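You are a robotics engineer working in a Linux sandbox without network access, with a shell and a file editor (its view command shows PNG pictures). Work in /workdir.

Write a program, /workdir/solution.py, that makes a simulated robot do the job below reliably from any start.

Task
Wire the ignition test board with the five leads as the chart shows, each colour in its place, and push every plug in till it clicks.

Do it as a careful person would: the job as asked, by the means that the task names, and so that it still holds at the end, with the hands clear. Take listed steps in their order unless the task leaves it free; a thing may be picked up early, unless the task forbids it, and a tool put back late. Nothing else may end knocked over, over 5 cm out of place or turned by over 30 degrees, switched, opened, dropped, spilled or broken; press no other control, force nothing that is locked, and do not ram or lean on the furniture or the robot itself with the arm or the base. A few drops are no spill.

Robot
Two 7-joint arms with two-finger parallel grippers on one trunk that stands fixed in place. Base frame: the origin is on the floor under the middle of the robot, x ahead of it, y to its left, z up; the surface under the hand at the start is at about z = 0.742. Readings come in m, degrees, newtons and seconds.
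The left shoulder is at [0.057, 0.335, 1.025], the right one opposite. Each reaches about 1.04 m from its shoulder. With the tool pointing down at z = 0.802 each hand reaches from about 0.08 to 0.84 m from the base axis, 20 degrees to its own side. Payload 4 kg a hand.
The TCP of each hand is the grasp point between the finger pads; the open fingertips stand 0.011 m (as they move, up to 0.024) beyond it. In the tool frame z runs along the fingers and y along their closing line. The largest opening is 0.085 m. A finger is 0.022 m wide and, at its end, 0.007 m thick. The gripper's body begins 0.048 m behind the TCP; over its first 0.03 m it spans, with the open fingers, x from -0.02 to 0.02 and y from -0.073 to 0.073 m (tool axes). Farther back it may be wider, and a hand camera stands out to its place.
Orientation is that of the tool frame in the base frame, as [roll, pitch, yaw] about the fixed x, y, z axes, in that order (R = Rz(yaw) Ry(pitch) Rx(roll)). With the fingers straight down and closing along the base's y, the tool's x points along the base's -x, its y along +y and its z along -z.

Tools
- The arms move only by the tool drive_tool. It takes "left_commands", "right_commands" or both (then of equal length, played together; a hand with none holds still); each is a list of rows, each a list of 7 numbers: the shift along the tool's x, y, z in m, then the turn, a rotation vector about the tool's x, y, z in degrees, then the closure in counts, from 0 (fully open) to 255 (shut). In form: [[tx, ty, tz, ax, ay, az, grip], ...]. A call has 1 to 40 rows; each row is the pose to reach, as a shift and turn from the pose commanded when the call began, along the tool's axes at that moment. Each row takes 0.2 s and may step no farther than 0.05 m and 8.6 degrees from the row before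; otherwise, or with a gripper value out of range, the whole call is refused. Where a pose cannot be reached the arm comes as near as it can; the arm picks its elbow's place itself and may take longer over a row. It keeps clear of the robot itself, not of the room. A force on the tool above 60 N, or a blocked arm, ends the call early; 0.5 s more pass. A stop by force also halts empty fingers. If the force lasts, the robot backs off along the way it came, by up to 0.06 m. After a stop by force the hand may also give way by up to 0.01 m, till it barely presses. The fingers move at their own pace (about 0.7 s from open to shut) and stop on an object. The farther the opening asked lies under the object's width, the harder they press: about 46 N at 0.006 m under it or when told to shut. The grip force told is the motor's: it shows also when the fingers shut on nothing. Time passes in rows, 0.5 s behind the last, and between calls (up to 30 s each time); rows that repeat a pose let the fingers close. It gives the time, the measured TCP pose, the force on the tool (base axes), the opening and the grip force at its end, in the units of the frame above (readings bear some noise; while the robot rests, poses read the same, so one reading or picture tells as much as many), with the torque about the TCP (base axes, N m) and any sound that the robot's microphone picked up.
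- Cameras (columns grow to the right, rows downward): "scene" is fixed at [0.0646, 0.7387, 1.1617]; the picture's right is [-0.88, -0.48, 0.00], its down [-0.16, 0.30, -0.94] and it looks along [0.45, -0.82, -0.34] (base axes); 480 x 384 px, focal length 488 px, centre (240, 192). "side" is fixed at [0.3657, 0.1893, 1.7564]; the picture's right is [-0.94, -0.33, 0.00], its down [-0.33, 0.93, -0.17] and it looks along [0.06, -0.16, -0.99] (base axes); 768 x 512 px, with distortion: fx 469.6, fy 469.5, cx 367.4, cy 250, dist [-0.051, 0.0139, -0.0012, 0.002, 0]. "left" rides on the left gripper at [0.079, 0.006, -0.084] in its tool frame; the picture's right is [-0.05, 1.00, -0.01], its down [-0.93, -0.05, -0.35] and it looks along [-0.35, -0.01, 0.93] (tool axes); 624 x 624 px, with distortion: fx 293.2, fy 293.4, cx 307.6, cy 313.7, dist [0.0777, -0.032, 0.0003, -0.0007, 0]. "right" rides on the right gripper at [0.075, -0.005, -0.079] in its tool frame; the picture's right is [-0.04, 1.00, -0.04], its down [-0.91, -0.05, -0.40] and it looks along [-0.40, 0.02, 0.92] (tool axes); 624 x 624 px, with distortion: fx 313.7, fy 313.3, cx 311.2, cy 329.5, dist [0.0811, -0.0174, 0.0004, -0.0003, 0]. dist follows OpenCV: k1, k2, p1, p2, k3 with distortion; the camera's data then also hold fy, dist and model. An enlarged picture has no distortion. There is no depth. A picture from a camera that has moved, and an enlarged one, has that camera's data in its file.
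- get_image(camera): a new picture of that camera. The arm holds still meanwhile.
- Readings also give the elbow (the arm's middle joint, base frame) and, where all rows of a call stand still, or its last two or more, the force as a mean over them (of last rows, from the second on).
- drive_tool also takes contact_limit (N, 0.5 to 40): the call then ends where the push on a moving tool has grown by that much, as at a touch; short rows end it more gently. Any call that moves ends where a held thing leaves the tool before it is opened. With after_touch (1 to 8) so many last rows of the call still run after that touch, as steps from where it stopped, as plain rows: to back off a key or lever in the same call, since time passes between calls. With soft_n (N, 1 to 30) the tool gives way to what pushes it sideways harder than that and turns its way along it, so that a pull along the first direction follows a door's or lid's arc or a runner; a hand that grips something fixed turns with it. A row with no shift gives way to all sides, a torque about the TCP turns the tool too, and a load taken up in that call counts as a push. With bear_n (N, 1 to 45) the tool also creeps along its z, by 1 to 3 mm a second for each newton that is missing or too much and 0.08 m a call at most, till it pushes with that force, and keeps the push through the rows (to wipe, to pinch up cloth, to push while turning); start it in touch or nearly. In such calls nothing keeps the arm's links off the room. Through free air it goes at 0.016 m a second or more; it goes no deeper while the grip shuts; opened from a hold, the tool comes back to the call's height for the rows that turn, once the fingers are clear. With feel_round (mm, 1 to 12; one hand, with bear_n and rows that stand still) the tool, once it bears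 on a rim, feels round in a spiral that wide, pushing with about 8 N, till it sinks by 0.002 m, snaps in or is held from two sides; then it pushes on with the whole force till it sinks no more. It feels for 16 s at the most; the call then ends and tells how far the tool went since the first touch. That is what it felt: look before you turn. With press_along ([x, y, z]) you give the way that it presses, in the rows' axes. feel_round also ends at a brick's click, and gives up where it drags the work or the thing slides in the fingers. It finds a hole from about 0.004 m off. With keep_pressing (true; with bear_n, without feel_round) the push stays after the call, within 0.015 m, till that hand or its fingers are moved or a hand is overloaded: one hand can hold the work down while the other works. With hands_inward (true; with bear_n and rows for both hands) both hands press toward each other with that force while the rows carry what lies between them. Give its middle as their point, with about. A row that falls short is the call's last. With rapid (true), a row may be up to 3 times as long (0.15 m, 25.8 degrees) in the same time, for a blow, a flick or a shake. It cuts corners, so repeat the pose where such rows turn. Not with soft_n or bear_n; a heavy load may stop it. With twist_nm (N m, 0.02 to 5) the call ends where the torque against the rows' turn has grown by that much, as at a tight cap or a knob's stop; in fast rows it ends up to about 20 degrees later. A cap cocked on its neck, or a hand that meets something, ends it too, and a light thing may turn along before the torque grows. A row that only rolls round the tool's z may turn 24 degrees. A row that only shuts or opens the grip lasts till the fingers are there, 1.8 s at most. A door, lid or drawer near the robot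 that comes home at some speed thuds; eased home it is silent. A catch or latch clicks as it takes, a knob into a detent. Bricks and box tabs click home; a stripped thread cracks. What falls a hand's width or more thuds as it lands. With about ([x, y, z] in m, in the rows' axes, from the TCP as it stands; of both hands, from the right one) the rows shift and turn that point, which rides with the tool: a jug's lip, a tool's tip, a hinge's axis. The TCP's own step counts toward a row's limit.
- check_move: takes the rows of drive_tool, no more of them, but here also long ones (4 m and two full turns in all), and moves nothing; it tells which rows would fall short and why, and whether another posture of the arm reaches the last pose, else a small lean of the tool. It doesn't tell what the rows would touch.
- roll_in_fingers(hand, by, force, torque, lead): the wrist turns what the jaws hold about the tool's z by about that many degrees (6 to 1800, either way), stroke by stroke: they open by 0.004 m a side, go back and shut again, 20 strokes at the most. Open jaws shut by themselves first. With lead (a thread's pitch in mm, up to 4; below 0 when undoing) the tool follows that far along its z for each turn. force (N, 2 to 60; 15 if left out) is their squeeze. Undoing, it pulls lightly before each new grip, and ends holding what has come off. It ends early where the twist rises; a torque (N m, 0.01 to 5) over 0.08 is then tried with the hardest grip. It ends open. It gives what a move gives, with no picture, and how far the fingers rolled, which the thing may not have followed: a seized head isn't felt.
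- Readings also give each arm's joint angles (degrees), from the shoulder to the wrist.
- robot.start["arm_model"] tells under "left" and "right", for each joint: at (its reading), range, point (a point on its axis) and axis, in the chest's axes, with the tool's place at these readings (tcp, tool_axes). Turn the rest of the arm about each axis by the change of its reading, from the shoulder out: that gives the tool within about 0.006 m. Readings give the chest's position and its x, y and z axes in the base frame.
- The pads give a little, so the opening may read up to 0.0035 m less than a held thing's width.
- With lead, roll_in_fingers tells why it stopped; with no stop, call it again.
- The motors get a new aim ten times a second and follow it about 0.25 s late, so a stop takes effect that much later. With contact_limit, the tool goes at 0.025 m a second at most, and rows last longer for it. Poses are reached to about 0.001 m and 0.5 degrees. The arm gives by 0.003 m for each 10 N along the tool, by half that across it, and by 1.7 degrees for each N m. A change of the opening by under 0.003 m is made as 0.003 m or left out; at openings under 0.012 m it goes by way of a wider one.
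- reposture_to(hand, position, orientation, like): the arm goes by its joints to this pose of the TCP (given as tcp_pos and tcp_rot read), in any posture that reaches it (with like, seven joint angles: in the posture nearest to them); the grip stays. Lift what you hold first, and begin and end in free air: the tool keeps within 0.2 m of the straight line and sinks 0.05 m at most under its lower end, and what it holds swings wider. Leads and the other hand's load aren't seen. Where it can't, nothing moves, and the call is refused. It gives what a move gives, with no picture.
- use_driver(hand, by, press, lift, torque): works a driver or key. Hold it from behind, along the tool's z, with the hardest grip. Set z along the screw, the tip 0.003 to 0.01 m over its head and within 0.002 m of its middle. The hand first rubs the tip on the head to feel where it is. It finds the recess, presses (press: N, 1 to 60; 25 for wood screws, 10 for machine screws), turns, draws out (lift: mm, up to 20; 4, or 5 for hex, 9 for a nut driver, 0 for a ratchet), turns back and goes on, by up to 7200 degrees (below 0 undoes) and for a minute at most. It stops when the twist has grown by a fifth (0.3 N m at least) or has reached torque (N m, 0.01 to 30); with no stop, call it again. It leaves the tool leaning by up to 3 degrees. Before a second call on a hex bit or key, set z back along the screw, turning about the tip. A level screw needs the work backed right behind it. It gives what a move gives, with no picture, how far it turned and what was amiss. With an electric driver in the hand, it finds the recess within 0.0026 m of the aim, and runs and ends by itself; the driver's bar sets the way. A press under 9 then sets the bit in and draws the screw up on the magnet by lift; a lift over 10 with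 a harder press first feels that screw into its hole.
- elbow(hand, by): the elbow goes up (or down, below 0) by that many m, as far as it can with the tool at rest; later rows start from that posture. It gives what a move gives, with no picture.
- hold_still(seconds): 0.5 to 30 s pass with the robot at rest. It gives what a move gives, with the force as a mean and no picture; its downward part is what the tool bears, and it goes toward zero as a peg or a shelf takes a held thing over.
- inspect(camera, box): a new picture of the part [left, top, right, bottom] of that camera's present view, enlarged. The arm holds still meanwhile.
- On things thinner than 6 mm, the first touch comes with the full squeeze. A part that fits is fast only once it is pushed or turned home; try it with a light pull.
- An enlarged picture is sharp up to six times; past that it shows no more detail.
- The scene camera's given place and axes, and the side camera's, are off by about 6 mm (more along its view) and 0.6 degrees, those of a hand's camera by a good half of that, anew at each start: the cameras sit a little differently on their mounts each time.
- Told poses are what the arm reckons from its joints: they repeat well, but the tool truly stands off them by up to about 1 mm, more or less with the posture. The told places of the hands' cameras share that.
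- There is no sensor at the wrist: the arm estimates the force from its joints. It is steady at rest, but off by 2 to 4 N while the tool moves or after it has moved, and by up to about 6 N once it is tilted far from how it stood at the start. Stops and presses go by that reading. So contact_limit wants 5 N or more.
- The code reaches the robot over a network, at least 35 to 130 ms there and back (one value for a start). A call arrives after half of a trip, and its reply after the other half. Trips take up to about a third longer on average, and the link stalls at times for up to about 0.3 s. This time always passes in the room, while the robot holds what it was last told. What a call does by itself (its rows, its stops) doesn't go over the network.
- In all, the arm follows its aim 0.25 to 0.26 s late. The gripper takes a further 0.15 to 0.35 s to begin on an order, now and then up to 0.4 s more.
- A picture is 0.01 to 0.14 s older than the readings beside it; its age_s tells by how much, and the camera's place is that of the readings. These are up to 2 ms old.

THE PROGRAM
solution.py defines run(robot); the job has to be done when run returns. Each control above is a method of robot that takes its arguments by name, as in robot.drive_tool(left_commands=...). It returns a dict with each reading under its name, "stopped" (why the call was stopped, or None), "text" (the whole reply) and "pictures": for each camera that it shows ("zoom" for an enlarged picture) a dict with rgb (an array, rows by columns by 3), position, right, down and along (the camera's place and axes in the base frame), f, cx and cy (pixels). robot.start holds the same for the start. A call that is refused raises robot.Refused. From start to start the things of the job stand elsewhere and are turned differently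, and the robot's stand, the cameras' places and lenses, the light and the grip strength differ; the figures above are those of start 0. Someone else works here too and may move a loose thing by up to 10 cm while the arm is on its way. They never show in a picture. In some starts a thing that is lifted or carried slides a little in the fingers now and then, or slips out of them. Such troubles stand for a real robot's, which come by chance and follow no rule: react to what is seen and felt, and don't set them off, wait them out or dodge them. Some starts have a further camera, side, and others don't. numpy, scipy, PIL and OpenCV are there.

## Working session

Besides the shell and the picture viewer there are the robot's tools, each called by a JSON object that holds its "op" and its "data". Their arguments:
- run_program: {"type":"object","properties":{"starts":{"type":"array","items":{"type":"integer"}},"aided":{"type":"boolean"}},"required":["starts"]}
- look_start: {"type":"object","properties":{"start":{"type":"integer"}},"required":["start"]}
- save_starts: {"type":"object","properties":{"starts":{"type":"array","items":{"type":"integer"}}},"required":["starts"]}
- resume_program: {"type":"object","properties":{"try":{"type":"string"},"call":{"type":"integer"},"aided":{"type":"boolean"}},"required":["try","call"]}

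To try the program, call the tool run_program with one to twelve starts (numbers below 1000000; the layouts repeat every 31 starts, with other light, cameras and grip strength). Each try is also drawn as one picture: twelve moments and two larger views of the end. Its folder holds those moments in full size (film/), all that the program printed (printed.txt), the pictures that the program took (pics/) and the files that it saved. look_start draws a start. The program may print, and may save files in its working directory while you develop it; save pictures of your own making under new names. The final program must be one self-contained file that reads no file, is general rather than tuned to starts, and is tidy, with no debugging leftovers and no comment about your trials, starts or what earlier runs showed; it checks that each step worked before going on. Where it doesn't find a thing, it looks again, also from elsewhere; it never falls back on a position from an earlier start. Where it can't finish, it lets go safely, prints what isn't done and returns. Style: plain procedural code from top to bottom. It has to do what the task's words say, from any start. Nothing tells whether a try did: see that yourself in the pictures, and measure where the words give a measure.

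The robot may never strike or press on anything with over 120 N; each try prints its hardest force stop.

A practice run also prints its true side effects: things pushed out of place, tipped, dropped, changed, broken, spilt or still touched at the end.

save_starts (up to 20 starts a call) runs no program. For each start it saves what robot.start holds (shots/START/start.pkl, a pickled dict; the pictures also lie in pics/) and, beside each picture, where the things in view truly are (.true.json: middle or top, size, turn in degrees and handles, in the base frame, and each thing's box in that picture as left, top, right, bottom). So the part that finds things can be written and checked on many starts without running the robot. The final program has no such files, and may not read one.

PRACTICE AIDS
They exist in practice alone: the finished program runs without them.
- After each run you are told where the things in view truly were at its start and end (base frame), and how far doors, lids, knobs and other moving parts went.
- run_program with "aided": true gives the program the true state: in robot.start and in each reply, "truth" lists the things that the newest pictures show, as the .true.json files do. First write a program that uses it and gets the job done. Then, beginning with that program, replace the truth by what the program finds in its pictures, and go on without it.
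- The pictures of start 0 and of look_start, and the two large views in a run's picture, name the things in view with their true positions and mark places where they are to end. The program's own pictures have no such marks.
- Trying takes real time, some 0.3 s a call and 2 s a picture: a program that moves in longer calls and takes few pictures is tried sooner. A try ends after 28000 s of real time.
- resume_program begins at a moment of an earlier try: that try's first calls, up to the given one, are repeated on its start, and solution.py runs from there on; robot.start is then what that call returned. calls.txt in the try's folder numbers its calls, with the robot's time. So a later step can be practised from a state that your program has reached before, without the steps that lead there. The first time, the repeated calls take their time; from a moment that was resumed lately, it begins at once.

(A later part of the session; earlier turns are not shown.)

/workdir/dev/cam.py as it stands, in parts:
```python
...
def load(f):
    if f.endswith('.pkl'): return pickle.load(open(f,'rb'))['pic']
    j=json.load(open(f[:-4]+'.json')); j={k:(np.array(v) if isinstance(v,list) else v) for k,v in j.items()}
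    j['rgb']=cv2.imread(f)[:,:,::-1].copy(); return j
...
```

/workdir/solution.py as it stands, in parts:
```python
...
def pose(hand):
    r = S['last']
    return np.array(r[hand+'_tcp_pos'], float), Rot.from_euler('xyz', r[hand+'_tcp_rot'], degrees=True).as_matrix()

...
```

View /workdir/v/a.png

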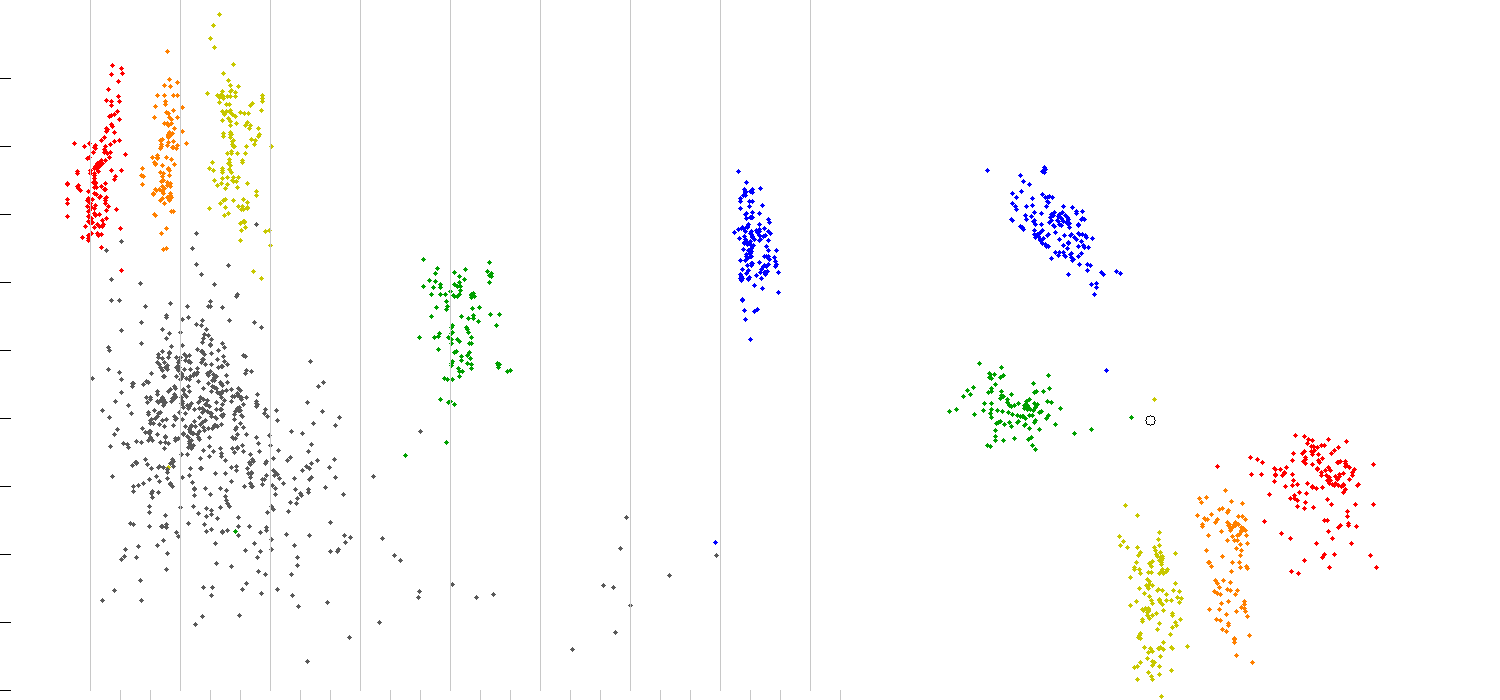

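```bash
cd /workdir; df -h . | tail -1; mkdir -p src; cat > src/00_head.py <<'E'
"""Wire the ignition test board as its chart shows.

The hand cameras find the row of sockets, are calibrated on it and read the chart. Each plug
is then measured from several sides, gripped across its body, lined up with its socket and
pushed in, step by step, till it clicks. Plugs that can't be gripped are first drawn clear.
"""
import cv2
import numpy as np
from scipy import ndimage
from scipy.optimize import least_squares
from scipy.spatial import cKDTree
from scipy.spatial.transform import Rotation

SIDES = {"left": 1.0, "right": -1.0}
OTHER = {"left": "right", "right": "left"}
UP = np.array([0.0, 0.0, 1.0])
HUES = {"red": 2.0, "orange": 25.0, "yellow": 49.0, "green": 124.0, "blue": 221.0}
COLOURS = list(HUES)

# Shapes in metres at nominal size; the true size follows from the sockets' spacing.
SOCKETS = np.array([260, 190, 120, 80, 40, 0, -40, -95, -135, -190, -230]) / 1000
SOCKET_HEIGHT = 0.030
BODY_HALF, BODY_RADIUS, BODY_ROUND = 0.013, 0.006, 0.002
PIN_LENGTH, PIN_RADIUS = 0.015, 0.0018
TAIL_LENGTH, TAIL_RADII = 0.010, (0.0042, 0.003)
CORD_RADIUS = 0.0018
ROUGH_TABLE_Z = 0.742

# The robot.
FINGERTIP = 0.0228
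WRIST_TO_TCP, WRIST_REACH = 0.31, 0.722
POSTURE = [-35, 30, -55, 100, -145, -60, -40]
E
cat > src/10_motion.py <<'E'


# ---------------------------------------------------------------- moving

def heading(yaw, pitch=0.0):
    yaw, pitch = np.radians(yaw), np.radians(pitch)
    return np.array([np.cos(yaw) * np.cos(pitch), np.sin(yaw) * np.cos(pitch), np.sin(pitch)])


def wrap(angle):
    return (angle + 180.0) % 360.0 - 180.0


def yaw_of(direction):
    return np.degrees(np.arctan2(direction[1], direction[0]))


def frame(yaw, pitch=0.0, roll=0.0):
    """Axes with x along the heading (pitch raises it), y to its left and z up."""
    return Rotation.from_euler("ZYX", [yaw, -pitch, roll], degrees=True).as_matrix()


def tool_axes(yaw, tilt):
    """Fingers down and closing across the heading; the hand leans back by tilt."""
    return frame(yaw, tilt) @ np.diag([-1.0, 1.0, -1.0])


def turn_between(first, second):
    return Rotation.from_matrix(first.T @ second).as_rotvec(degrees=True)


def pose_of(job, hand):
    reading = job["reading"]
    axes = Rotation.from_euler("xyz", reading[hand + "_tcp_rot"], degrees=True).as_matrix()
    return np.array(reading[hand + "_tcp_pos"], float), axes


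def force_of(job, hand):
    return np.array(job["reading"][hand + "_contact_force"], float)


def row_to(origin, pose, grip):
    shift = origin[1].T @ (pose[0] - origin[0])
    return [*shift.tolist(), *turn_between(origin[1], pose[1]).tolist(), grip]


def drive(job, hand, poses, step=0.04, **options):
    """Go through the poses on straight lines. False if the arm was stopped."""
    path = [job["aim"][hand]]
    for point, axes in poses:
        begin, begin_axes = path[-1]
        turn = turn_between(begin_axes, axes)
        count = int(np.ceil(max(np.linalg.norm(point - begin) / step, np.linalg.norm(turn) / 8, 1)))
        for part in np.arange(1, count + 1) / count:
            turned = Rotation.from_rotvec(turn * part, degrees=True).as_matrix()
            path.append((begin + (point - begin) * part, begin_axes @ turned))
    for first in range(1, len(path), 40):
        piece = path[first:first + 40]
        rows = [row_to(job["aim"][hand], pose, job["grip"][hand]) for pose in piece]
        job["reading"] = job["robot"].drive_tool(**{hand + "_commands": rows}, **options)
        job["heard"] += str(job["reading"].get("heard", ""))
        if job["reading"]["stopped"]:
            job["aim"][hand] = pose_of(job, hand)
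            return False
        job["aim"][hand] = piece[-1]
    return True


def is_at(job, hand, pose):
    point, axes = pose_of(job, hand)
    return (np.linalg.norm(point - pose[0]) < 0.004
            and np.linalg.norm(turn_between(axes, pose[1])) < 1.5)


def move(job, hand, poses, step=0.04, **options):
    """A drive through free air. False if the hand didn't arrive."""
    for way in (poses, poses[-1:]):
        if not drive(job, hand, way, step, **options):
            return False
        if is_at(job, hand, poses[-1]):
            return True
        job["aim"][hand] = pose_of(job, hand)
    return False


def trim(job, hand, point, offset, within):
    """Correct the hand's place till the tool's point at offset stands at point."""
    for _ in range(3):
        tcp, axes = pose_of(job, hand)
        error = point - tcp - axes @ offset
        if np.linalg.norm(error) < within:
            return
        drive(job, hand, [(job["aim"][hand][0] + 0.8 * error, job["aim"][hand][1])])


def closure(opening):
    return int(np.clip(np.interp(opening, [0, 0.0217, 0.0353, 0.085], [255, 190, 150, 0]), 0, 255))


def set_opening(job, hand, opening):
    job["grip"][hand] = closure(opening)
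    drive(job, hand, [job["aim"][hand]] * 2)
    return job["reading"][hand + "_width"]


def stretch(job, hand, pose):
    """How far the wrist is from the shoulder."""
    return np.linalg.norm(pose[0] - WRIST_TO_TCP * pose[1][:, 2] - job["shoulder"][hand])


def can_follow(job, hand, poses):
    rows = [row_to(job["aim"][hand], pose, job["grip"][hand]) for pose in poses]
    try:
        return "fall short" not in job["robot"].check_move(**{hand + "_commands": rows})["text"]
    except job["robot"].Refused:
        return False


def rest_pose(hand):
    return np.array([0.44, 0.42 * SIDES[hand], ROUGH_TABLE_Z + 0.28]), tool_axes(0, 0)


def reset_posture(job, hand):
    """Take the posture with the wrist turned over, which lets the hand turn far both ways."""
    for x, y, z in ((0.44, 0.36, 0.30), (0.38, 0.30, 0.34), (0.48, 0.25, 0.34)):
        try:
            job["reading"] = job["robot"].reposture_to(
                hand=hand, position=[x, y * SIDES[hand], ROUGH_TABLE_Z + z],
                orientation=[180, 0, 180], like=POSTURE)
        except job["robot"].Refused:
            continue
        job["aim"][hand] = pose_of(job, hand)
        return True
    return False


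def is_cramped(job, hand):
    joints = job["reading"][hand + "_joint angles"]
    return joints[1] < 3 or not -140 < joints[2] < 30 or joints[5] > 0


def rise(job, hand, height):
    point, axes = job["aim"][hand]
    if point[2] < height - 0.002:
        move(job, hand, [(np.array([point[0], point[1], height]), axes)])


def travel(job, hand, pose):
    """Bring the empty hand to a pose, over all that stands on the table."""
    clear = ROUGH_TABLE_Z + 0.22
    for _ in range(2):
        point, axes = job["aim"][hand]
        way = [(np.array([point[0], point[1], max(point[2], clear)]), axes),
               (np.array([pose[0][0], pose[0][1], max(pose[0][2], clear)]), pose[1]), pose]
        yaws = yaw_of(-axes[:, 0]), yaw_of(-pose[1][:, 0])
        if abs(yaws[0] - yaws[1]) > 120:
            way.insert(1, ((way[0][0] + way[1][0]) / 2, tool_axes(np.mean(yaws), 0)))
        if not is_cramped(job, hand) and can_follow(job, hand, way) and move(job, hand, way):
            return True
        rise(job, hand, clear + 0.04)
        reset_posture(job, hand)
    return False


def rest(job, hand):
    if not is_at(job, hand, rest_pose(hand)):
        travel(job, hand, rest_pose(hand))
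E
cat > src/20_camera.py <<'E'


# ---------------------------------------------------------------- pictures

def place_camera(view, correction):
    """Set the view's pose from the told one and the correction of the camera's mount."""
    position, axes = view["told"]
    view["position"] = position + correction[:3] @ axes + correction[6:]
    view["axes"] = Rotation.from_rotvec(correction[3:6]).as_matrix() @ axes


def look(job, hand, box=None):
    """A picture of a hand's camera, or an enlarged part of it."""
    if box is None:
        picture = job["robot"].get_image(camera=hand)["pictures"][hand]
    else:
        picture = job["robot"].inspect(camera=hand, box=[int(v) for v in box])["pictures"]["zoom"]
    return as_view(job, hand, picture)


def as_view(job, hand, picture):
    left, _, right = np.linalg.svd(np.array([picture["right"], picture["down"], picture["along"]]))
    view = {"hand": hand, "rgb": np.asarray(picture["rgb"]),
            "told": (np.array(picture["position"], float), left @ right),
            "focal": np.array([picture["f"], picture.get("fy", picture["f"])]),
            "centre": np.array([picture["cx"], picture["cy"]]) - 0.5,
            "dist": np.array(picture.get("dist", np.zeros(5)), float)}
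    place_camera(view, job["correction"][hand])
    return view


def project(view, points):
    local = (np.asarray(points) - view["position"]) @ view["axes"].T
    depth = np.maximum(local[..., 2], 1e-4)
    x, y = local[..., 0] / depth, local[..., 1] / depth
    k1, k2, p1, p2 = view["dist"][:4]
    r2 = np.minimum(x * x + y * y, 2.5)
    grow = 1 + k1 * r2 + k2 * r2 * r2
    bent = np.stack([x * grow + 2 * p1 * x * y + p2 * (r2 + 2 * x * x),
                     y * grow + 2 * p2 * x * y + p1 * (r2 + 2 * y * y)], -1)
    return bent * view["focal"] + view["centre"]


def on_plane(view, pixels, point, normal):
    """Where the pixels' rays meet a plane."""
    flat = (np.reshape(pixels, (-1, 1, 2)) - view["centre"]) / view["focal"]
    if len(flat):
        flat = cv2.undistortPoints(flat, np.eye(3), view["dist"])
    rays = np.c_[flat.reshape(-1, 2), np.ones(len(flat))] @ view["axes"]
    return view["position"] + rays * ((point - view["position"]) @ normal / (rays @ normal))[:, None]


def pixels_per_metre(view, point):
    return view["focal"][0] / max((point - view["position"]) @ view["axes"][2], 0.02)


def look_at(job, hand, point, radius):
    """An enlarged picture of what lies within radius of a point."""
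    view = dict(job["camera"][hand])
    tcp, axes = pose_of(job, hand)
    view["told"] = tcp + axes @ view["mount"][0], view["mount"][1] @ axes.T
    place_camera(view, job["correction"][hand])
    size = min(view["rgb"].shape[:2])
    half = int(np.clip(radius * pixels_per_metre(view, point), size / 12, size / 2))
    middle = np.clip(project(view, point), half, size - half).astype(int)
    return look(job, hand, [*(middle - half), *(middle + half)])


def pick_pixels(image, pixels, outside):
    """The image's values at the nearest pixels."""
    x, y = np.moveaxis(np.rint(np.clip(pixels, -5, 5000)).astype(int), -1, 0)
    inside = (x >= 0) & (y >= 0) & (x < image.shape[1]) & (y < image.shape[0])
    return np.where(inside, image[y * inside, x * inside], outside)


def disc(size):
    return cv2.getStructuringElement(cv2.MORPH_ELLIPSE, (int(size) | 1,) * 2)


def nearest_colour(hue):
    return np.argmin([np.abs(wrap(hue - middle)) for middle in HUES.values()], axis=0)
E
cat > src/30_board.py <<'E'


# ---------------------------------------------------------------- the board and its chart
# A board is [x, y, z, yaw, size]: the foot of its middle socket, and the way plugs go in.

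def from_board(board, local):
    """Base frame point of (into the board, to the left, up from the table)."""
    return board[:3] + np.asarray(local, float) @ frame(board[3]).T


def to_board(board, points):
    return (np.asarray(points) - board[:3]) @ frame(board[3])


def socket_points(board):
    return from_board(board, board[4] * np.array([[0, along, SOCKET_HEIGHT] for along in SOCKETS]))


def find_holes(view):
    """Pixels of small dark ovals that stand alone on a plain, pale ground."""
    grey = cv2.GaussianBlur(view["rgb"].astype(np.float32).mean(2), (0, 0), 0.7)
    ground = cv2.morphologyEx(grey, cv2.MORPH_CLOSE, np.ones((61, 61), np.uint8))
    count, labels, stats, centres = cv2.connectedComponentsWithStats(
        (grey < 0.55 * ground).astype(np.uint8))
    circle = np.array([heading(a)[:2] for a in range(0, 360, 12)])
    holes = []
    for label in range(1, count):
        x, y, wide, high, area = stats[label]
        if area < 6 or max(wide, high) > 58 or area < 0.5 * wide * high:
            continue
        rows, columns = np.nonzero(labels[y:y + high, x:x + wide] == label)
        spread, axes = np.linalg.eigh(np.cov(columns, rows) + np.eye(2) / 12)
        radii = 2 * np.sqrt(spread)
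        if radii[1] > 2.6 * radii[0] or area < 0.8 * np.pi * radii.prod():
            continue
        ring = np.vstack([centres[label] + circle * (radii * k + 2) @ axes.T for k in (1.4, 2.0)])
        around = pick_pixels(grey, ring, 0)
        pale = np.median(around)
        if around.min() < 0.8 * pale or pale < 0.7 * ground[y, x]:
            continue
        patch = np.s_[max(y - 2, 0):y + high + 2, max(x - 2, 0):x + wide + 2]
        weight = np.clip((0.75 - grey[patch] / pale) / 0.35, 0, 1)
        if weight.max() > 0.5:
            row, column = ndimage.center_of_mass(weight)
            holes.append([column + patch[1].start, row + patch[0].start])
    return np.reshape(holes, (-1, 2))


def match_row(views, height, least):
    """Find the sockets' spacing among the holes seen from one place, taken at a given height."""
    found = [(view, pixel) for view in views for pixel in find_holes(view)]
    if len(found) < least:
        return None, []
    spots = np.array([on_plane(view, pixel, height * UP, UP)[0, :2] for view, pixel in found])
    tree, best = cKDTree(spots), (0, None, None)
    for first, second in ((0, 6), (1, 7), (2, 8), (3, 9), (4, 10), (1, 5), (5, 9)):
        span = SOCKETS[first] - SOCKETS[second]
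        steps = (spots[:, None] - spots[None]) / span
        size = np.linalg.norm(steps, axis=2)
        for i, j in zip(*np.nonzero((size > 0.75) & (size < 1.3) & (steps[..., 1] > 0.5 * size))):
            middle = spots[j] - SOCKETS[second] * steps[i, j]
            miss = tree.query(middle + SOCKETS[:, None] * steps[i, j])[0]
            score = np.clip(1 - (miss / 0.006) ** 2, 0, 1).sum()
            if score > best[0]:
                best = score, middle, steps[i, j]
    score, middle, along = best
    if score < least - 1:
        return None, []
    miss, nearest = cKDTree(middle + SOCKETS[:, None] * along).query(spots)
    size = np.linalg.norm(along)
    board = np.array([*middle, height - SOCKET_HEIGHT * size, yaw_of(along) - 90, size])
    return board, [(*found[k], nearest[k]) for k in np.nonzero(miss < 0.005)[0]]


def match_holes(view, board, within):
    """The (view, pixel, socket) of each hole that lies where the board has a socket."""
    holes = find_holes(view)
    if not len(holes):
        return []
    spots = on_plane(view, holes, board[:3], heading(board[3]))
    miss, nearest = cKDTree(spots).query(socket_points(board))
    return [(view, holes[nearest[k]], k) for k in np.nonzero(miss < within)[0]]


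def hole_errors(board, sightings):
    """By how many millimetres each sighting misses its socket."""
    points = socket_points(board)
    return np.concatenate([(project(view, points[k]) - pixel) * 1000 / pixels_per_metre(view, points[k])
                           for view, pixel, k in sightings])


def adjust(job, board, sightings):
    """Fit the board and the mounts of both cameras to the sightings; gives the error left."""
    views = list({id(view): view for view, _, _ in sightings}.values())
    spread = np.array([0.004] * 3 + [0.007] * 3 + [0.0006] * 3)

    def errors(values):
        job["board"] = values[:5].copy()
        job["correction"] = {"left": values[5:14] * spread, "right": values[14:] * spread}
        for view in views:
            place_camera(view, job["correction"][view["hand"]])
        return np.r_[hole_errors(values[:5], sightings) / 0.2, values[5:]]

    fit = least_squares(errors, np.r_[board, np.zeros(18)], loss="soft_l1", f_scale=2, x_scale="jac")
    return np.percentile(np.abs(errors(fit.x)[:-18]), 90) * 0.2


def survey(job, hand):
    """Look for the row of sockets, from further places if need be."""
    rest(job, OTHER[hand])
    job["grip"][hand] = 0
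    for x, y, z, yaw in ((0.38, 0.06, 0.22, 0), (0.46, -0.08, 0.24, 0), (0.46, 0.25, 0.24, 0),
                         (0.40, 0.10, 0.28, -20)):
        point = np.array([x, y * SIDES[hand], ROUGH_TABLE_Z + z])
        if travel(job, hand, (point, tool_axes(yaw * SIDES[hand], 28))):
            views = [look(job, hand, [left, 190, left + 240, 430]) for left in (0, 192, 384)]
            board, sightings = match_row(views, ROUGH_TABLE_Z + SOCKET_HEIGHT, 8)
            if board is not None:
                return board, sightings
    return None, []


def find_board(job):
    """Find the board, and calibrate the cameras by seeing its sockets from many sides."""
    sightings = []
    for hand in SIDES:
        board, seen = survey(job, hand)
        if board is None:
            return False
        sightings += seen
    if adjust(job, board, sightings) > 1.5:
        return False
    for hand in reversed(SIDES):
        rest(job, OTHER[hand])
        board = job["board"]
        go = travel
        for yaw, tilt, back, height in ((0, 5, 0.06, 0.15), (45, 25, 0.14, 0.12), (0, 40, 0.08, 0.11),
                                        (-45, 25, 0.14, 0.12), (0, 12, 0.05, 0.08)):
            point = from_board(board, [0, 0.08 * SIDES[hand], height] - back * heading(yaw))
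            if go is travel:
                arrived = travel(job, hand, (point, tool_axes(board[3] + yaw, tilt)))
            else:
                arrived = move(job, hand, [(point, tool_axes(board[3] + yaw, tilt))])
            go = move if arrived else travel
            middle = from_board(board, [0, 0.08 * SIDES[hand], SOCKET_HEIGHT])
            sightings += match_holes(look_at(job, hand, middle, 0.11), board, 0.012)
    error = adjust(job, job["board"], sightings)
    log('board', job['board'], 'err', error, len(sightings), job['correction'])  #DEV
    return error < 0.8


def chart_dots(view):
    """The chart's row of terminals in a picture, as pixels from the board's left to its right."""
    bright = cv2.GaussianBlur(view["rgb"].max(2).astype(np.float32), (0, 0), 0.7)
    paper = cv2.morphologyEx(bright, cv2.MORPH_CLOSE, np.ones((41, 41), np.uint8))
    dark = cv2.morphologyEx((bright < 0.42 * paper).astype(np.uint8), cv2.MORPH_OPEN, disc(7))
    _, _, stats, dots = cv2.connectedComponentsWithStats(dark)
    wide, high, area = stats[:, 2:].T
    keep = (area > 0.6 * wide * high) & (np.maximum(wide, high) < np.minimum(1.7 * np.minimum(wide, high), 35))
    dots, area = dots[keep], area[keep]
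    for i in range(len(dots)):
        for j in np.nonzero(dots[:, 0] > dots[i, 0] + 150)[0]:
            along = (dots[j] - dots[i]) / np.linalg.norm(dots[j] - dots[i])
            in_row = np.abs((dots - dots[i]) @ [-along[1], along[0]]) < 3
            in_row &= np.abs(np.log(area / np.sqrt(area[i] * area[j]))) < 0.6
            if in_row.sum() == len(SOCKETS):
                return dots[in_row][np.argsort(-dots[in_row, 0])], np.sqrt(area[in_row].mean() / np.pi)
    return None, 0


def read_chart(job):
    """The two sockets of each colour, from the lines that leave the chart's terminals."""
    board = job["board"]
    hand = "left" if board[1] > 0 else "right"
    rest(job, OTHER[hand])
    for back, left, radius in ((0.02, 0.04, 0.24), (0.05, 0.0, 0.32), (0.0, 0.09, 0.27)):
        if not travel(job, hand, (from_board(board, [-back, left, 0.31]), tool_axes(board[3], 40))):
            continue
        view = look_at(job, hand, from_board(board, [0.23, left, 0.16]), radius)
        dots, size = chart_dots(view)
        if dots is None:
            continue
        along = (dots[0] - dots[-1]) / np.linalg.norm(dots[0] - dots[-1])
        below = np.array([along[1], -along[0]])
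        patch = np.array([a * along + b * below for a in np.linspace(-1.6, 1.6, 25) for b in (1.8, 2.3, 2.8)])
        ends = {colour: [] for colour in COLOURS}
        for socket, dot in enumerate(dots):
            rgb = np.stack([pick_pixels(view["rgb"][..., k], dot + size * patch, 0) for k in range(3)], -1)
            paper = np.median(rgb[np.argsort(rgb.min(1))[-20:]], axis=0) + 1
            hue, saturation, value = cv2.cvtColor((rgb / paper).astype(np.float32)[None], cv2.COLOR_RGB2HSV)[0].T
            line = (saturation > 0.45) & (value > 0.35)
            if line.sum() >= 6:
                ends[COLOURS[np.bincount(nearest_colour(hue[line])).argmax()]].append(socket)
                log('chart', socket, np.median(wrap(hue[line])), line.sum())  #DEV
        if all(len(sockets) == 2 for sockets in ends.values()):
            return ends
    return None
E
cat > src/90_main.py <<'E'


def begin(robot):
    start = robot.start
    job = {"robot": robot, "reading": start, "heard": "", "aim": {}, "camera": {}, "shoulder": {},
           "grip": {hand: 0 for hand in SIDES}, "correction": {hand: np.zeros(9) for hand in SIDES}}
    for hand in SIDES:
        tcp, axes = job["aim"][hand] = pose_of(job, hand)
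        view = job["camera"][hand] = look(job, hand)
        view["mount"] = (view["told"][0] - tcp) @ axes, view["told"][1] @ axes
        job["shoulder"][hand] = np.add(start["chest position"], start["arm_model"][hand]["point"][1])
    return job


def run(robot):
    job = begin(robot)
    for hand in SIDES:
        reset_posture(job, hand)
    print(find_board(job), read_chart(job))
    for hand in SIDES:
        rest(job, OTHER[hand])
        b = job['board']
        job['grip'][hand] = closure(0.02)
        p = from_board(b, [0.03, 0.05 * SIDES[hand], 0.06 * b[4] + FINGERTIP + 0.01])
        travel(job, hand, (p, tool_axes(b[3], 0)))
        look(job, hand, [232, 320, 392, 480])
        drive(job, hand, [(p - 0.02 * UP, tool_axes(b[3], 0))], 0.001, contact_limit=5)
        log('touch', pose_of(job, hand)[0][2] - b[2] - 0.06 * b[4], force_of(job, hand), job['reading'][hand + '_width'])
        rest(job, hand)
    for g in (0, 50, 100, 150, 170, 190, 200, 210, 220, 230, 255, 220, 210, 200, 190):
        job['grip'][hand] = g
        drive(job, hand, [job['aim'][hand]] * 2)
        log('grip', g, job['reading'][hand + '_width'])
E
cat > dev/wrap.py <<'E'


import pickle, time, types, traceback
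_LOG = []
_CALLS = []
_DBG = {}
def log(*a):
    with np.printoptions(precision=4, suppress=True, linewidth=200):
        _LOG.append('[%d] ' % len(_CALLS) + ' '.join('%.4f' % x if isinstance(x, (float, np.floating)) else str(x) for x in a))
def truth():
    for c in reversed(_CALLS):
        if isinstance(c[2], dict) and c[2].get('pictures') and c[2].get('truth'): return c[2]['truth']
    return []
def _strip(r):
    return {k: ({c: {a: b for a, b in p.items() if a != 'rgb'} for c, p in v.items()} if k == 'pictures' else v) for k, v in r.items()}
_run = run
def run(robot):
    def wrapped(name):
        def call(**kw):
            try:
                r = getattr(robot, name)(**kw)
            except robot.Refused as e:
                _CALLS.append((name, kw, 'refused ' + str(e))); log('REFUSED', name, str(e)[:200]); raise
            _CALLS.append((name, kw, _strip(r)))
            if r.get('stopped'): log('stop', r['stopped'][:110])
            if r.get('heard'): log('heard', r['heard'])
            if name == 'check_move' and 'fall short' in r['text']: log(r['text'][:200])
            return r
        return call
    proxy = types.SimpleNamespace(start=robot.start, Refused=robot.Refused, **{n: wrapped(n) for n in ('drive_tool', 'get_image', 'inspect', 'check_move', 'reposture_to', 'hold_still', 'elbow')})
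    t0 = time.process_time()
    try:
        _run(proxy)
    except Exception:
        log(traceback.format_exc()); raise
    finally:
        log('cpu', time.process_time() - t0)
        if not getattr(robot, 'replay', False) is True:
            open('log.txt', 'w').write('\n'.join(_LOG) + '\n')
            pickle.dump((_strip(robot.start), _CALLS), open('calls.pkl', 'wb'))
E
cat > build.sh <<'E'
#!/bin/bash
# ./build.sh dev|final
cd /workdir
if [ "$1" = final ]; then cat src/*.py | grep -v '#DEV$' > solution.py; else cat src/*.py dev/wrap.py > solution.py; fi
cat src/*.py dev/wrap.py > dev/sol.py
python3 -m py_compile solution.py
E
chmod +x build.sh; sed -i "s/if not getattr(robot, 'replay', False) is True:/if not _DBG.get('replay'):/" dev/wrap.py; ./build.sh dev
python3 - <<'E'
import sys,glob,time; sys.path.insert(0,'dev')
import sol, numpy as np; from cam import load
job={'correction':{'right':np.zeros(9)}}
for d in sorted(glob.glob('runs/005*')):
    vs=[sol.as_view(job,'right',load(f'{d}/s{k}.pkl')) for k in (1,2,3)]
    t=time.time(); b,s=sol.match_row(vs,0.772,8); print(d,[len(sol.find_holes(v)) for v in vs],None if b is None else b.round(3),sorted(set(int(k) for _,_,k in s)),round(time.time()-t,2))
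E
```

```text
/dev/vda        252G  1.7G   80G   3% /
runs/005_start1 [2, 9, 6] [0.641 0.062 0.738 7.803 1.117] [0, 1, 2, 3, 4, 5, 6, 7, 8, 9, 10] 0.11
runs/005_start13 [3, 8, 2] [  0.665  -0.037   0.744 -13.598   0.931] [0, 1, 2, 3, 4, 5, 6, 7, 8, 9, 10] 0.1
runs/005_start2 [7, 8, 1] [ 0.554 -0.149  0.744 -7.483  0.92 ] [0, 1, 2, 3, 4, 5, 6, 7, 8, 9, 10] 0.11
runs/005_start3 [7, 6, 0] [ 0.617 -0.199  0.742 -3.998  1.002] [0, 1, 2, 3, 4, 5, 6, 7, 8, 9, 10] 0.1
runs/005_start5 [1, 7, 6] [ 0.631  0.091  0.74  10.655  1.076] [0, 1, 2, 3, 4, 5, 6, 7, 8, 9, 10] 0.09
runs/005_start6 [2, 10, 2] [ 0.681 -0.065  0.745 10.269  0.897] [0, 1, 2, 3, 4, 5, 6, 7, 8, 9, 10] 0.09
runs/005_start7 [2, 9, 5] [0.589 0.015 0.743 4.837 0.951] [0, 1, 2, 3, 4, 5, 6, 7, 8, 9, 10] 0.09
runs/005_start8 [5, 6, 2] [ 0.568 -0.065  0.742 -7.823  1.01 ] [0, 1, 2, 3, 4, 5, 6, 7, 8, 9, 10] 0.11
```

{"op": "run_program", "data": {"starts": [0,2,5,13]}}

```text
start 0: the program ran to its end; ended at 122 s after 78 calls; force stops 0; side effects: none; picture: runs/006_start0/film.png
truly, at the start (base frame, m): red lead middle [0.447, 0.058, 0.745]; red plug middle [0.577, 0.094, 0.748], turned -74.0 degrees; red plug middle [0.536, 0.003, 0.748], turned -82.0 degrees; orange lead middle [0.367, -0.211, 0.745]; orange plug middle [0.503, -0.196, 0.748], turned -88.0 degrees; orange plug middle [0.452, -0.268, 0.748], turned -102.0 degrees; green lead middle [0.489, 0.264, 0.746]; green plug middle [0.597, 0.312, 0.748], turned -79.0 degrees; green plug middle [0.607, 0.261, 0.748], turned -78.0 degrees; blue lead middle [0.406, -0.11, 0.745]; blue plug middle [0.512, -0.047, 0.748], turned -65.0 degrees; blue plug middle [0.511, -0.086, 0.748], turned -66.0 degrees; yellow lead middle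 [0.46, 0.251, 0.749]; yellow plug middle [0.548, 0.187, 0.749], turned -160.0 degrees; yellow plug middle [0.512, 0.144, 0.748], turned -128.0 degrees; ignition test board middle [0.664, -0.002, 0.823], turned -103.0 degrees
truly, at the end (base frame, m): red lead middle [0.447, 0.058, 0.745]; red plug middle [0.577, 0.094, 0.748], turned -74.0 degrees; red plug middle [0.536, 0.003, 0.748], turned -82.0 degrees; orange lead middle [0.367, -0.211, 0.745]; orange plug middle [0.503, -0.196, 0.748], turned -88.0 degrees; orange plug middle [0.452, -0.268, 0.748], turned -102.0 degrees; green lead middle [0.489, 0.264, 0.746]; green plug middle [0.597, 0.312, 0.748], turned -79.0 degrees; green plug middle [0.607, 0.261, 0.748], turned -78.0 degrees; blue lead middle [0.406, -0.11, 0.745]; blue plug middle [0.512, -0.047, 0.748], turned -65.0 degrees; blue plug middle [0.511, -0.086, 0.748], turned -66.0 degrees; yellow lead middle [0.46, 0.251, 0.749]; yellow plug middle [0.548, 0.187, 0.749], turned -160.0 degrees; yellow plug middle [0.512, 0.144, 0.748], turned -128.0 degrees; dowel sleeve middle [0.461, 0.486, 0.76], turned -106.0 degrees
True {'red': [8, 10], 'orange': [6, 7], 'yellow': [0, 2], 'green': [5, 9], 'blue': [1, 3]}

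start 2: the program ran to its end; ended at 241 s after 98 calls; force stops 0; side effects: none; picture: runs/006_start2/film.png
truly, at the start (base frame, m): red lead middle [0.428, -0.086, 0.746]; red plug middle [0.525, -0.127, 0.748], turned -133.0 degrees; red plug middle [0.513, -0.174, 0.748], turned -138.0 degrees; orange lead middle [0.323, -0.304, 0.744]; orange plug middle [0.455, -0.298, 0.748], turned -102.0 degrees; orange plug middle [0.41, -0.34, 0.748], turned -88.0 degrees; green lead middle [0.466, 0.043, 0.744]; green plug middle [0.549, 0.146, 0.748], turned -39.0 degrees; green plug middle [0.568, 0.054, 0.748], turned -38.0 degrees; blue lead middle [0.416, -0.176, 0.744]; blue plug middle [0.485, -0.276, 0.748], turned -161.0 degrees; blue plug middle [0.451, -0.27, 0.748], turned -132.0 degrees; yellow lead middle [0.399, -0.019, 0.745]; yellow plug middle [0.529, -0.029, 0.748], turned -103.0 degrees; yellow plug middle [0.481, -0.031, 0.748], turned -82.0 degrees; plug cap middle [0.557, 0.279, 0.774], turned -131.0 degrees
truly, at the end (base frame, m): red lead middle [0.428, -0.086, 0.746]; red plug middle [0.525, -0.127, 0.748], turned -133.0 degrees; red plug middle [0.513, -0.174, 0.748], turned -138.0 degrees; orange lead middle [0.323, -0.304, 0.744]; orange plug middle [0.455, -0.298, 0.748], turned -102.0 degrees; orange plug middle [0.41, -0.34, 0.748], turned -88.0 degrees; green lead middle [0.466, 0.043, 0.744]; green plug middle [0.549, 0.146, 0.748], turned -39.0 degrees; green plug middle [0.568, 0.054, 0.748], turned -38.0 degrees; blue lead middle [0.416, -0.176, 0.744]; blue plug middle [0.485, -0.276, 0.748], turned -161.0 degrees; blue plug middle [0.451, -0.27, 0.748], turned -132.0 degrees; yellow lead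 middle [0.399, -0.019, 0.745]; yellow plug middle [0.529, -0.029, 0.748], turned -103.0 degrees; yellow plug middle [0.481, -0.031, 0.748], turned -82.0 degrees; dowel sleeve middle [0.44, 0.412, 0.76], turned -131.0 degrees
True {'red': [8, 10], 'orange': [6, 7], 'yellow': [0, 2], 'green': [5, 9], 'blue': [1, 3]}

start 5: the program ran to its end; ended at 212 s after 87 calls; force stops 0; side effects: none; picture: runs/006_start5/film.png
truly, at the start (base frame, m): red lead middle [0.447, 0.155, 0.75]; red plug middle [0.523, 0.224, 0.754], turned -76.0 degrees; red plug middle [0.57, 0.193, 0.754], turned -51.0 degrees; orange lead middle [0.468, -0.126, 0.75]; orange plug middle [0.542, -0.018, 0.754], turned -50.0 degrees; orange plug middle [0.573, -0.095, 0.754], turned -36.0 degrees; green lead middle [0.322, 0.389, 0.75]; green plug middle [0.459, 0.417, 0.754], turned -107.0 degrees; green plug middle [0.387, 0.343, 0.754], turned -40.0 degrees; blue lead middle [0.474, 0.044, 0.75]; blue plug middle [0.596, 0.067, 0.754], turned -77.0 degrees; blue plug middle [0.571, 0.03, 0.754], turned -53.0 degrees; yellow lead middle [0.375, 0.288, 0.75]; yellow plug middle [0.47, 0.368, 0.754], turned -56.0 degrees; yellow plug middle [0.495, 0.272, 0.754], turned -104.0 degrees; dowel sleeve middle [0.429, 0.609, 0.765], turned -40.0 degrees
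truly, at the end (base frame, m): red lead middle [0.447, 0.155, 0.75]; red plug middle [0.523, 0.224, 0.754], turned -76.0 degrees; red plug middle [0.57, 0.193, 0.754], turned -51.0 degrees; orange lead middle [0.468, -0.126, 0.75]; orange plug middle [0.542, -0.018, 0.754], turned -50.0 degrees; orange plug middle [0.573, -0.095, 0.754], turned -36.0 degrees; green lead middle [0.322, 0.389, 0.75]; green plug middle [0.459, 0.417, 0.754], turned -107.0 degrees; green plug middle [0.387, 0.343, 0.754], turned -40.0 degrees; blue lead middle [0.474, 0.044, 0.75]; blue plug middle [0.596, 0.067, 0.754], turned -77.0 degrees; blue plug middle [0.571, 0.03, 0.754], turned -53.0 degrees; yellow lead middle [0.375, 0.288, 0.75]; yellow plug middle [0.47, 0.368, 0.754], turned -56.0 degrees; yellow plug middle [0.495, 0.272, 0.754], turned -104.0 degrees; dowel sleeve middle [0.429, 0.609, 0.765], turned -40.0 degrees
True {'red': [8, 10], 'orange': [6, 7], 'yellow': [0, 2], 'green': [5, 9], 'blue': [1, 3]}

start 13: the program ran to its end; ended at 226 s after 91 calls; force stops 0; side effects: none; picture: runs/006_start13/film.png
truly, at the start (base frame, m): red lead middle [0.485, -0.014, 0.745]; red plug middle [0.591, 0.033, 0.748], turned -79.0 degrees; red plug middle [0.601, -0.018, 0.748], turned -79.0 degrees; orange lead middle [0.395, -0.235, 0.745]; orange plug middle [0.513, -0.236, 0.748], turned -101.0 degrees; orange plug middle [0.501, -0.248, 0.748], turned -90.0 degrees; green lead middle [0.6, 0.301, 0.745]; green plug middle [0.695, 0.279, 0.748], turned -137.0 degrees; green plug middle [0.683, 0.194, 0.748], turned -136.0 degrees; blue lead middle [0.442, -0.117, 0.745]; blue plug middle [0.574, -0.079, 0.748], turned -80.0 degrees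; blue plug middle [0.526, -0.179, 0.748], turned -86.0 degrees; yellow lead middle [0.502, 0.096, 0.745]; yellow plug middle [0.584, 0.193, 0.748], turned -46.0 degrees; yellow plug middle [0.612, 0.111, 0.748], turned -47.0 degrees; ignition test board middle [0.726, -0.027, 0.817], turned -104.0 degrees
truly, at the end (base frame, m): red lead middle [0.485, -0.014, 0.745]; red plug middle [0.591, 0.033, 0.748], turned -79.0 degrees; red plug middle [0.601, -0.018, 0.748], turned -79.0 degrees; orange lead middle [0.395, -0.235, 0.745]; orange plug middle [0.513, -0.236, 0.748], turned -101.0 degrees; orange plug middle [0.501, -0.248, 0.748], turned -90.0 degrees; green lead middle [0.6, 0.301, 0.745]; green plug middle [0.695, 0.279, 0.748], turned -137.0 degrees; green plug middle [0.683, 0.194, 0.748], turned -136.0 degrees; blue lead middle [0.442, -0.117, 0.745]; blue plug middle [0.574, -0.079, 0.748], turned -80.0 degrees; blue plug middle [0.526, -0.179, 0.748], turned -86.0 degrees; yellow lead middle [0.502, 0.096, 0.745]; yellow plug middle [0.584, 0.193, 0.748], turned -46.0 degrees; yellow plug middle [0.612, 0.111, 0.748], turned -47.0 degrees; dowel sleeve middle [0.661, 0.456, 0.76], turned -89.0 degrees
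True {'red': [8, 10], 'orange': [6, 7], 'yellow': [0, 2], 'green': [5, 9], 'blue': [1, 3]}
```

```bash
cd /workdir; for d in runs/006*; do echo $d; grep -v 'chart\|grip\|stop' $d/log.txt | cut -c1-400; grep chart $d/log.txt | awk '{printf "%s:%d(%s) ",$3,$4,$5}'; echo; done; grep grip runs/006_start0/log.txt | awk '{printf "%s:%s ",$3,$4}'
```

```text
runs/006_start0
[42] board [  0.5988  -0.0133   0.7432 -12.8323   1.0077] err 0.2543 72 {'left': array([-0.003 , -0.0016,  0.0041, -0.0028, -0.0029,  0.0004,  0.    ,  0.0007, -0.0001]), 'right': array([-0.002 ,  0.0044,  0.0031, -0.0031,  0.0014, -0.0023, -0.    , -0.0007,  0.0001])}
[55] touch 0.0290 [-0.2  1.3  0.8] 0.0198
[61] touch 0.0290 [1.3 0.1 0.2] 0.0205
[78] cpu 1.6229
0:47(29) 1:-139(27) 2:47(30) 3:-139(26) 5:128(23) 6:21(28) 7:21(28) 8:-4(29) 9:128(23) 10:-4(27) 
runs/006_start13
[42] board [  0.6653  -0.0378   0.7428 -13.6079   0.9364] err 0.3590 79 {'left': array([-0.0009,  0.0046, -0.0047,  0.011 ,  0.0002,  0.0011, -0.0002, -0.0011,  0.0006]), 'right': array([-0.0031,  0.0011, -0.0023, -0.003 , -0.0019, -0.0008,  0.0002,  0.0011, -0.0006])}
[52] left hand would fall short: row 2, 3 (row 2: joint 4 at its end (1 is at the shoulder); short by 0.038 m and 1.0 degrees; another posture of the arm reaches the last pose)
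[54] left hand would fall short: row 2, 3 (row 2: joint 4 at its end (1 is at the shoulder); short by 0.035 m and 1.0 degrees; another posture of the arm reaches the last pose)
[68] touch 0.0293 [0.8 0.2 3.9] 0.0201
[74] touch 0.0288 [-2.6 -0.6  2.9] 0.0204
[91] cpu 1.7481
0:47(28) 1:-137(26) 2:48(28) 3:-138(27) 5:129(19) 6:21(29) 7:21(29) 8:-1(28) 9:130(22) 10:-1(28) 
runs/006_start2
[42] board [ 0.555  -0.1504  0.7427 -7.3825  0.9293] err 0.2097 74 {'left': array([-0.0007,  0.0001,  0.0058,  0.0067, -0.    ,  0.0012, -0.0004,  0.0002, -0.0004]), 'right': array([ 0.0019,  0.0002, -0.0014, -0.0039,  0.003 ,  0.0018,  0.0004, -0.0002,  0.0004])}
[75] touch 0.0292 [-0.4  1.9  2.7] 0.0187
[81] touch 0.0293 [-0.1  0.   2.2] 0.0205
[98] cpu 1.5831
0:51(29) 1:-136(26) 2:50(28) 3:-137(26) 5:134(22) 6:25(29) 7:26(30) 8:2(29) 9:133(19) 10:2(29) 
runs/006_start5
[42] board [ 0.6209  0.0869  0.7477 10.0447  1.0502] err 0.1805 70 {'left': array([-0.0017,  0.0033,  0.0033,  0.0106, -0.003 , -0.0037,  0.0001,  0.0001,  0.0001]), 'right': array([-0.0026,  0.    , -0.0011,  0.0005, -0.0018, -0.0051, -0.0001, -0.0001, -0.0001])}
[51] touch 0.0307 [-0.5  1.5  1.9] 0.0203
[54] right hand would fall short: row 2 (row 2: joint 4 at its end (1 is at the shoulder); short by 0.013 m and 0.0 degrees; another posture of the arm reaches the last pose)
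[56] right hand would fall short: row 2 (row 2: joint 4 at its end (1 is at the shoulder); short by 0.014 m and 1.0 degrees; another posture of the arm reaches the last pose)
[70] touch 0.0307 [-0.5 -0.3  3.6] 0.0200
[87] cpu 1.8944
0:53(35) 1:-133(29) 2:53(32) 3:-134(28) 5:137(24) 6:29(29) 7:29(31) 8:8(26) 9:138(21) 10:9(26) 
0:0.0851 50:0.0684 100:0.0524 150:0.0353 170:0.0285 190:0.0213 200:0.0182 210:0.0152 220:0.0110 230:0.0087 255:0.0000 220:0.0122 210:0.0148 200:0.0179 190:0.0220 
```

```bash
cd /workdir; cat > dev/calls.py <<'E'
import sys,pickle,numpy as np
from scipy.spatial.transform import Rotation
d=sys.argv[1]; a,b=int(sys.argv[2]),int(sys.argv[3]); mode=sys.argv[4] if len(sys.argv)>4 else 'f'
st,C=pickle.load(open(d+'/calls.pkl','rb'))
for i,(n,kw,r) in enumerate(C,1):
    if not a<=i<=b: continue
    if n in('drive_tool','reposture_to') and isinstance(r,dict):
        for h in ('left','right'):
            if h+'_commands' in kw or kw.get('hand')==h:
                e=r[h+'_tcp_rot']
                print(i,n[:3],h[0],r[h+'_tcp_pos'],'yaw %.0f tilt %.0f'%((e[2]+360)%360-180,e[1]),np.round(r[h+'_joint angles']).astype(int) if mode=='q' else (r[h+'_contact_force'],r[h+'_width']),'STOP' if r['stopped'] else '',r.get('heard',''))
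    elif mode!='q': print(i,n,kw.get('camera',''))
E
python3 dev/calls.py runs/006_start2 1 75 q
```

```text
3 rep l [0.4399, 0.3601, 1.0417] yaw -0 tilt -0 [ -51   22  -65   94 -160  -77  -16]  
4 rep r [0.44, -0.3604, 1.042] yaw -0 tilt 0 [ -52   22  -67   94 -159  -77  -18]  
6 dri r [0.4399, -0.4197, 1.022] yaw 0 tilt -0 [ -59   25  -65   95 -157  -76  -10]  
8 dri l [0.3803, 0.0594, 0.9618] yaw -0 tilt 28 [  15   19  -53  118 -125  -52 -101]  
13 dri l [0.4397, 0.4205, 1.0218] yaw 0 tilt 0 [ -60   26  -68   95 -155  -76  -12]  
15 dri r [0.3788, -0.0595, 0.9619] yaw 0 tilt 28 [  14   19  -54  118 -126  -52 -100]  
20 dri r [0.4868, -0.2246, 0.8892] yaw -7 tilt 5 [ -20   37  -54  105 -140  -54  -58]  
22 dri r [0.4351, -0.3171, 0.8591] yaw 38 tilt 25 [ -62   39  -69  132 -117  -22  -15]  
24 dri r [0.4659, -0.2211, 0.8493] yaw -7 tilt 40 [ -12   51  -68  141  -70  -75 -140]  
26 dri r [0.4597, -0.1205, 0.8593] yaw -52 tilt 25 [   6   55  -67  102 -109  -86 -149]  
28 dri r [0.4965, -0.2262, 0.8194] yaw -7 tilt 12 [-28  64 -81 114 -98 -72 -92]  
31 dri r [0.4397, -0.4198, 1.022] yaw 0 tilt -0 [ -60   55 -106   95 -127 -100  -43]  
33 dri l [0.5093, -0.0661, 0.8893] yaw -7 tilt 5 [  21   52  -48   70 -137  -71  -62]  
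35 dri l [0.4577, -0.1588, 0.8592] yaw 38 tilt 25 [  52   59  -26   55 -133  -82 -119]  
37 dri l [0.4891, -0.0629, 0.8489] yaw -7 tilt 40 [  44   41  -20  108  -91  -42 -125]  
39 dri l [0.4823, 0.0367, 0.8596] yaw -52 tilt 25 [  -6   41  -53  113 -117  -26  -35]  
41 dri l [0.519, -0.0674, 0.8187] yaw -7 tilt 12 [  25   53  -37   80 -132  -54  -70]  
44 dri l [0.4391, 0.4201, 1.0222] yaw 0 tilt 0 [ -54   21  -55   95 -162  -73   -5]  
46 dri r [0.5386, -0.1073, 1.0526] yaw -7 tilt 40 [ -10   36  -81  103 -102  -76  -98]  
49 dri r [0.4398, -0.4197, 1.022] yaw 0 tilt -0 [ -61   54 -105   95 -128  -99  -42]  
51 dri l [0.5922, -0.1082, 0.8435] yaw -7 tilt 1 [  29   68  -42   37 -141  -82  -46]  
52 dri l [0.5924, -0.1078, 0.8439] yaw -7 tilt 0 [  29   68  -42   36 -141  -83  -45]  
53 dri l [0.5925, -0.1044, 0.9614] yaw -7 tilt -1 [  39   71  -41    1 -139 -109  -32]  
54 dri l [0.5914, -0.1051, 0.9805] yaw -7 tilt 0 [  39   69  -42    3 -139 -109  -33]  
55 rep l [0.4406, 0.36, 1.0423] yaw -0 tilt 0 [ -52   22  -67   94 -159  -78  -18]  
57 dri l [0.5919, -0.1082, 0.8434] yaw -7 tilt 1 [  28   69  -47   37 -137  -84  -47]  
58 dri l [0.5922, -0.108, 0.8438] yaw -8 tilt 0 [  28   70  -47   36 -136  -84  -46]  
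59 dri l [0.5926, -0.1037, 0.9671] yaw -8 tilt -0 [  39   70  -46    1 -134 -110  -32]  
60 dri l [0.5914, -0.1043, 0.9777] yaw -8 tilt 0 [  39   69  -46    2 -134 -109  -33]  
61 rep l [0.4395, 0.3603, 1.0424] yaw -0 tilt 0 [ -55   25  -72   94 -156  -79  -21]  
63 dri l [0.4513, 0.3257, 1.0249] yaw -0 tilt 0 [ -47   27  -70   95 -154  -77  -27]  
64 dri l [0.4628, 0.2914, 1.0074] yaw -1 tilt 0 [ -39   29  -67   94 -152  -75  -32]  
65 dri l [0.4741, 0.2574, 0.9906] yaw -2 tilt 0 [ -31   32  -64   94 -151  -73  -36]  
66 dri l [0.485, 0.2227, 0.9728] yaw -2 tilt 0 [ -24   34  -62   93 -149  -72  -41]  
67 dri l [0.496, 0.1886, 0.9559] yaw -3 tilt -0 [ -17   38  -59   90 -147  -72  -45]  
68 dri l [0.5079, 0.1546, 0.939] yaw -3 tilt -0 [ -11   41  -58   87 -144  -72  -48]  
69 dri l [0.5189, 0.1204, 0.9217] yaw -4 tilt -0 [  -6   44  -55   84 -143  -71  -51]  
70 dri l [0.53, 0.0855, 0.904] yaw -4 tilt -0 [   0   48  -53   80 -141  -71  -52]  
71 dri l [0.541, 0.051, 0.887] yaw -4 tilt -0 [   5   52  -52   75 -140  -72  -53]  
72 dri l [0.5524, 0.017, 0.8699] yaw -5 tilt -0 [  10   56  -50   69 -139  -73  -54]  
73 dri l [0.5643, -0.017, 0.8522] yaw -6 tilt -0 [  15   60  -49   62 -138  -75  -52]  
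74 dri l [0.5749, -0.0516, 0.8352] yaw -6 tilt -0 [  20   64  -48   54 -137  -77  -51]  
75 dri l [0.5809, -0.0694, 0.8276] yaw -6 tilt -0 [  22   66  -47   49 -137  -78  -50] STOP 
```

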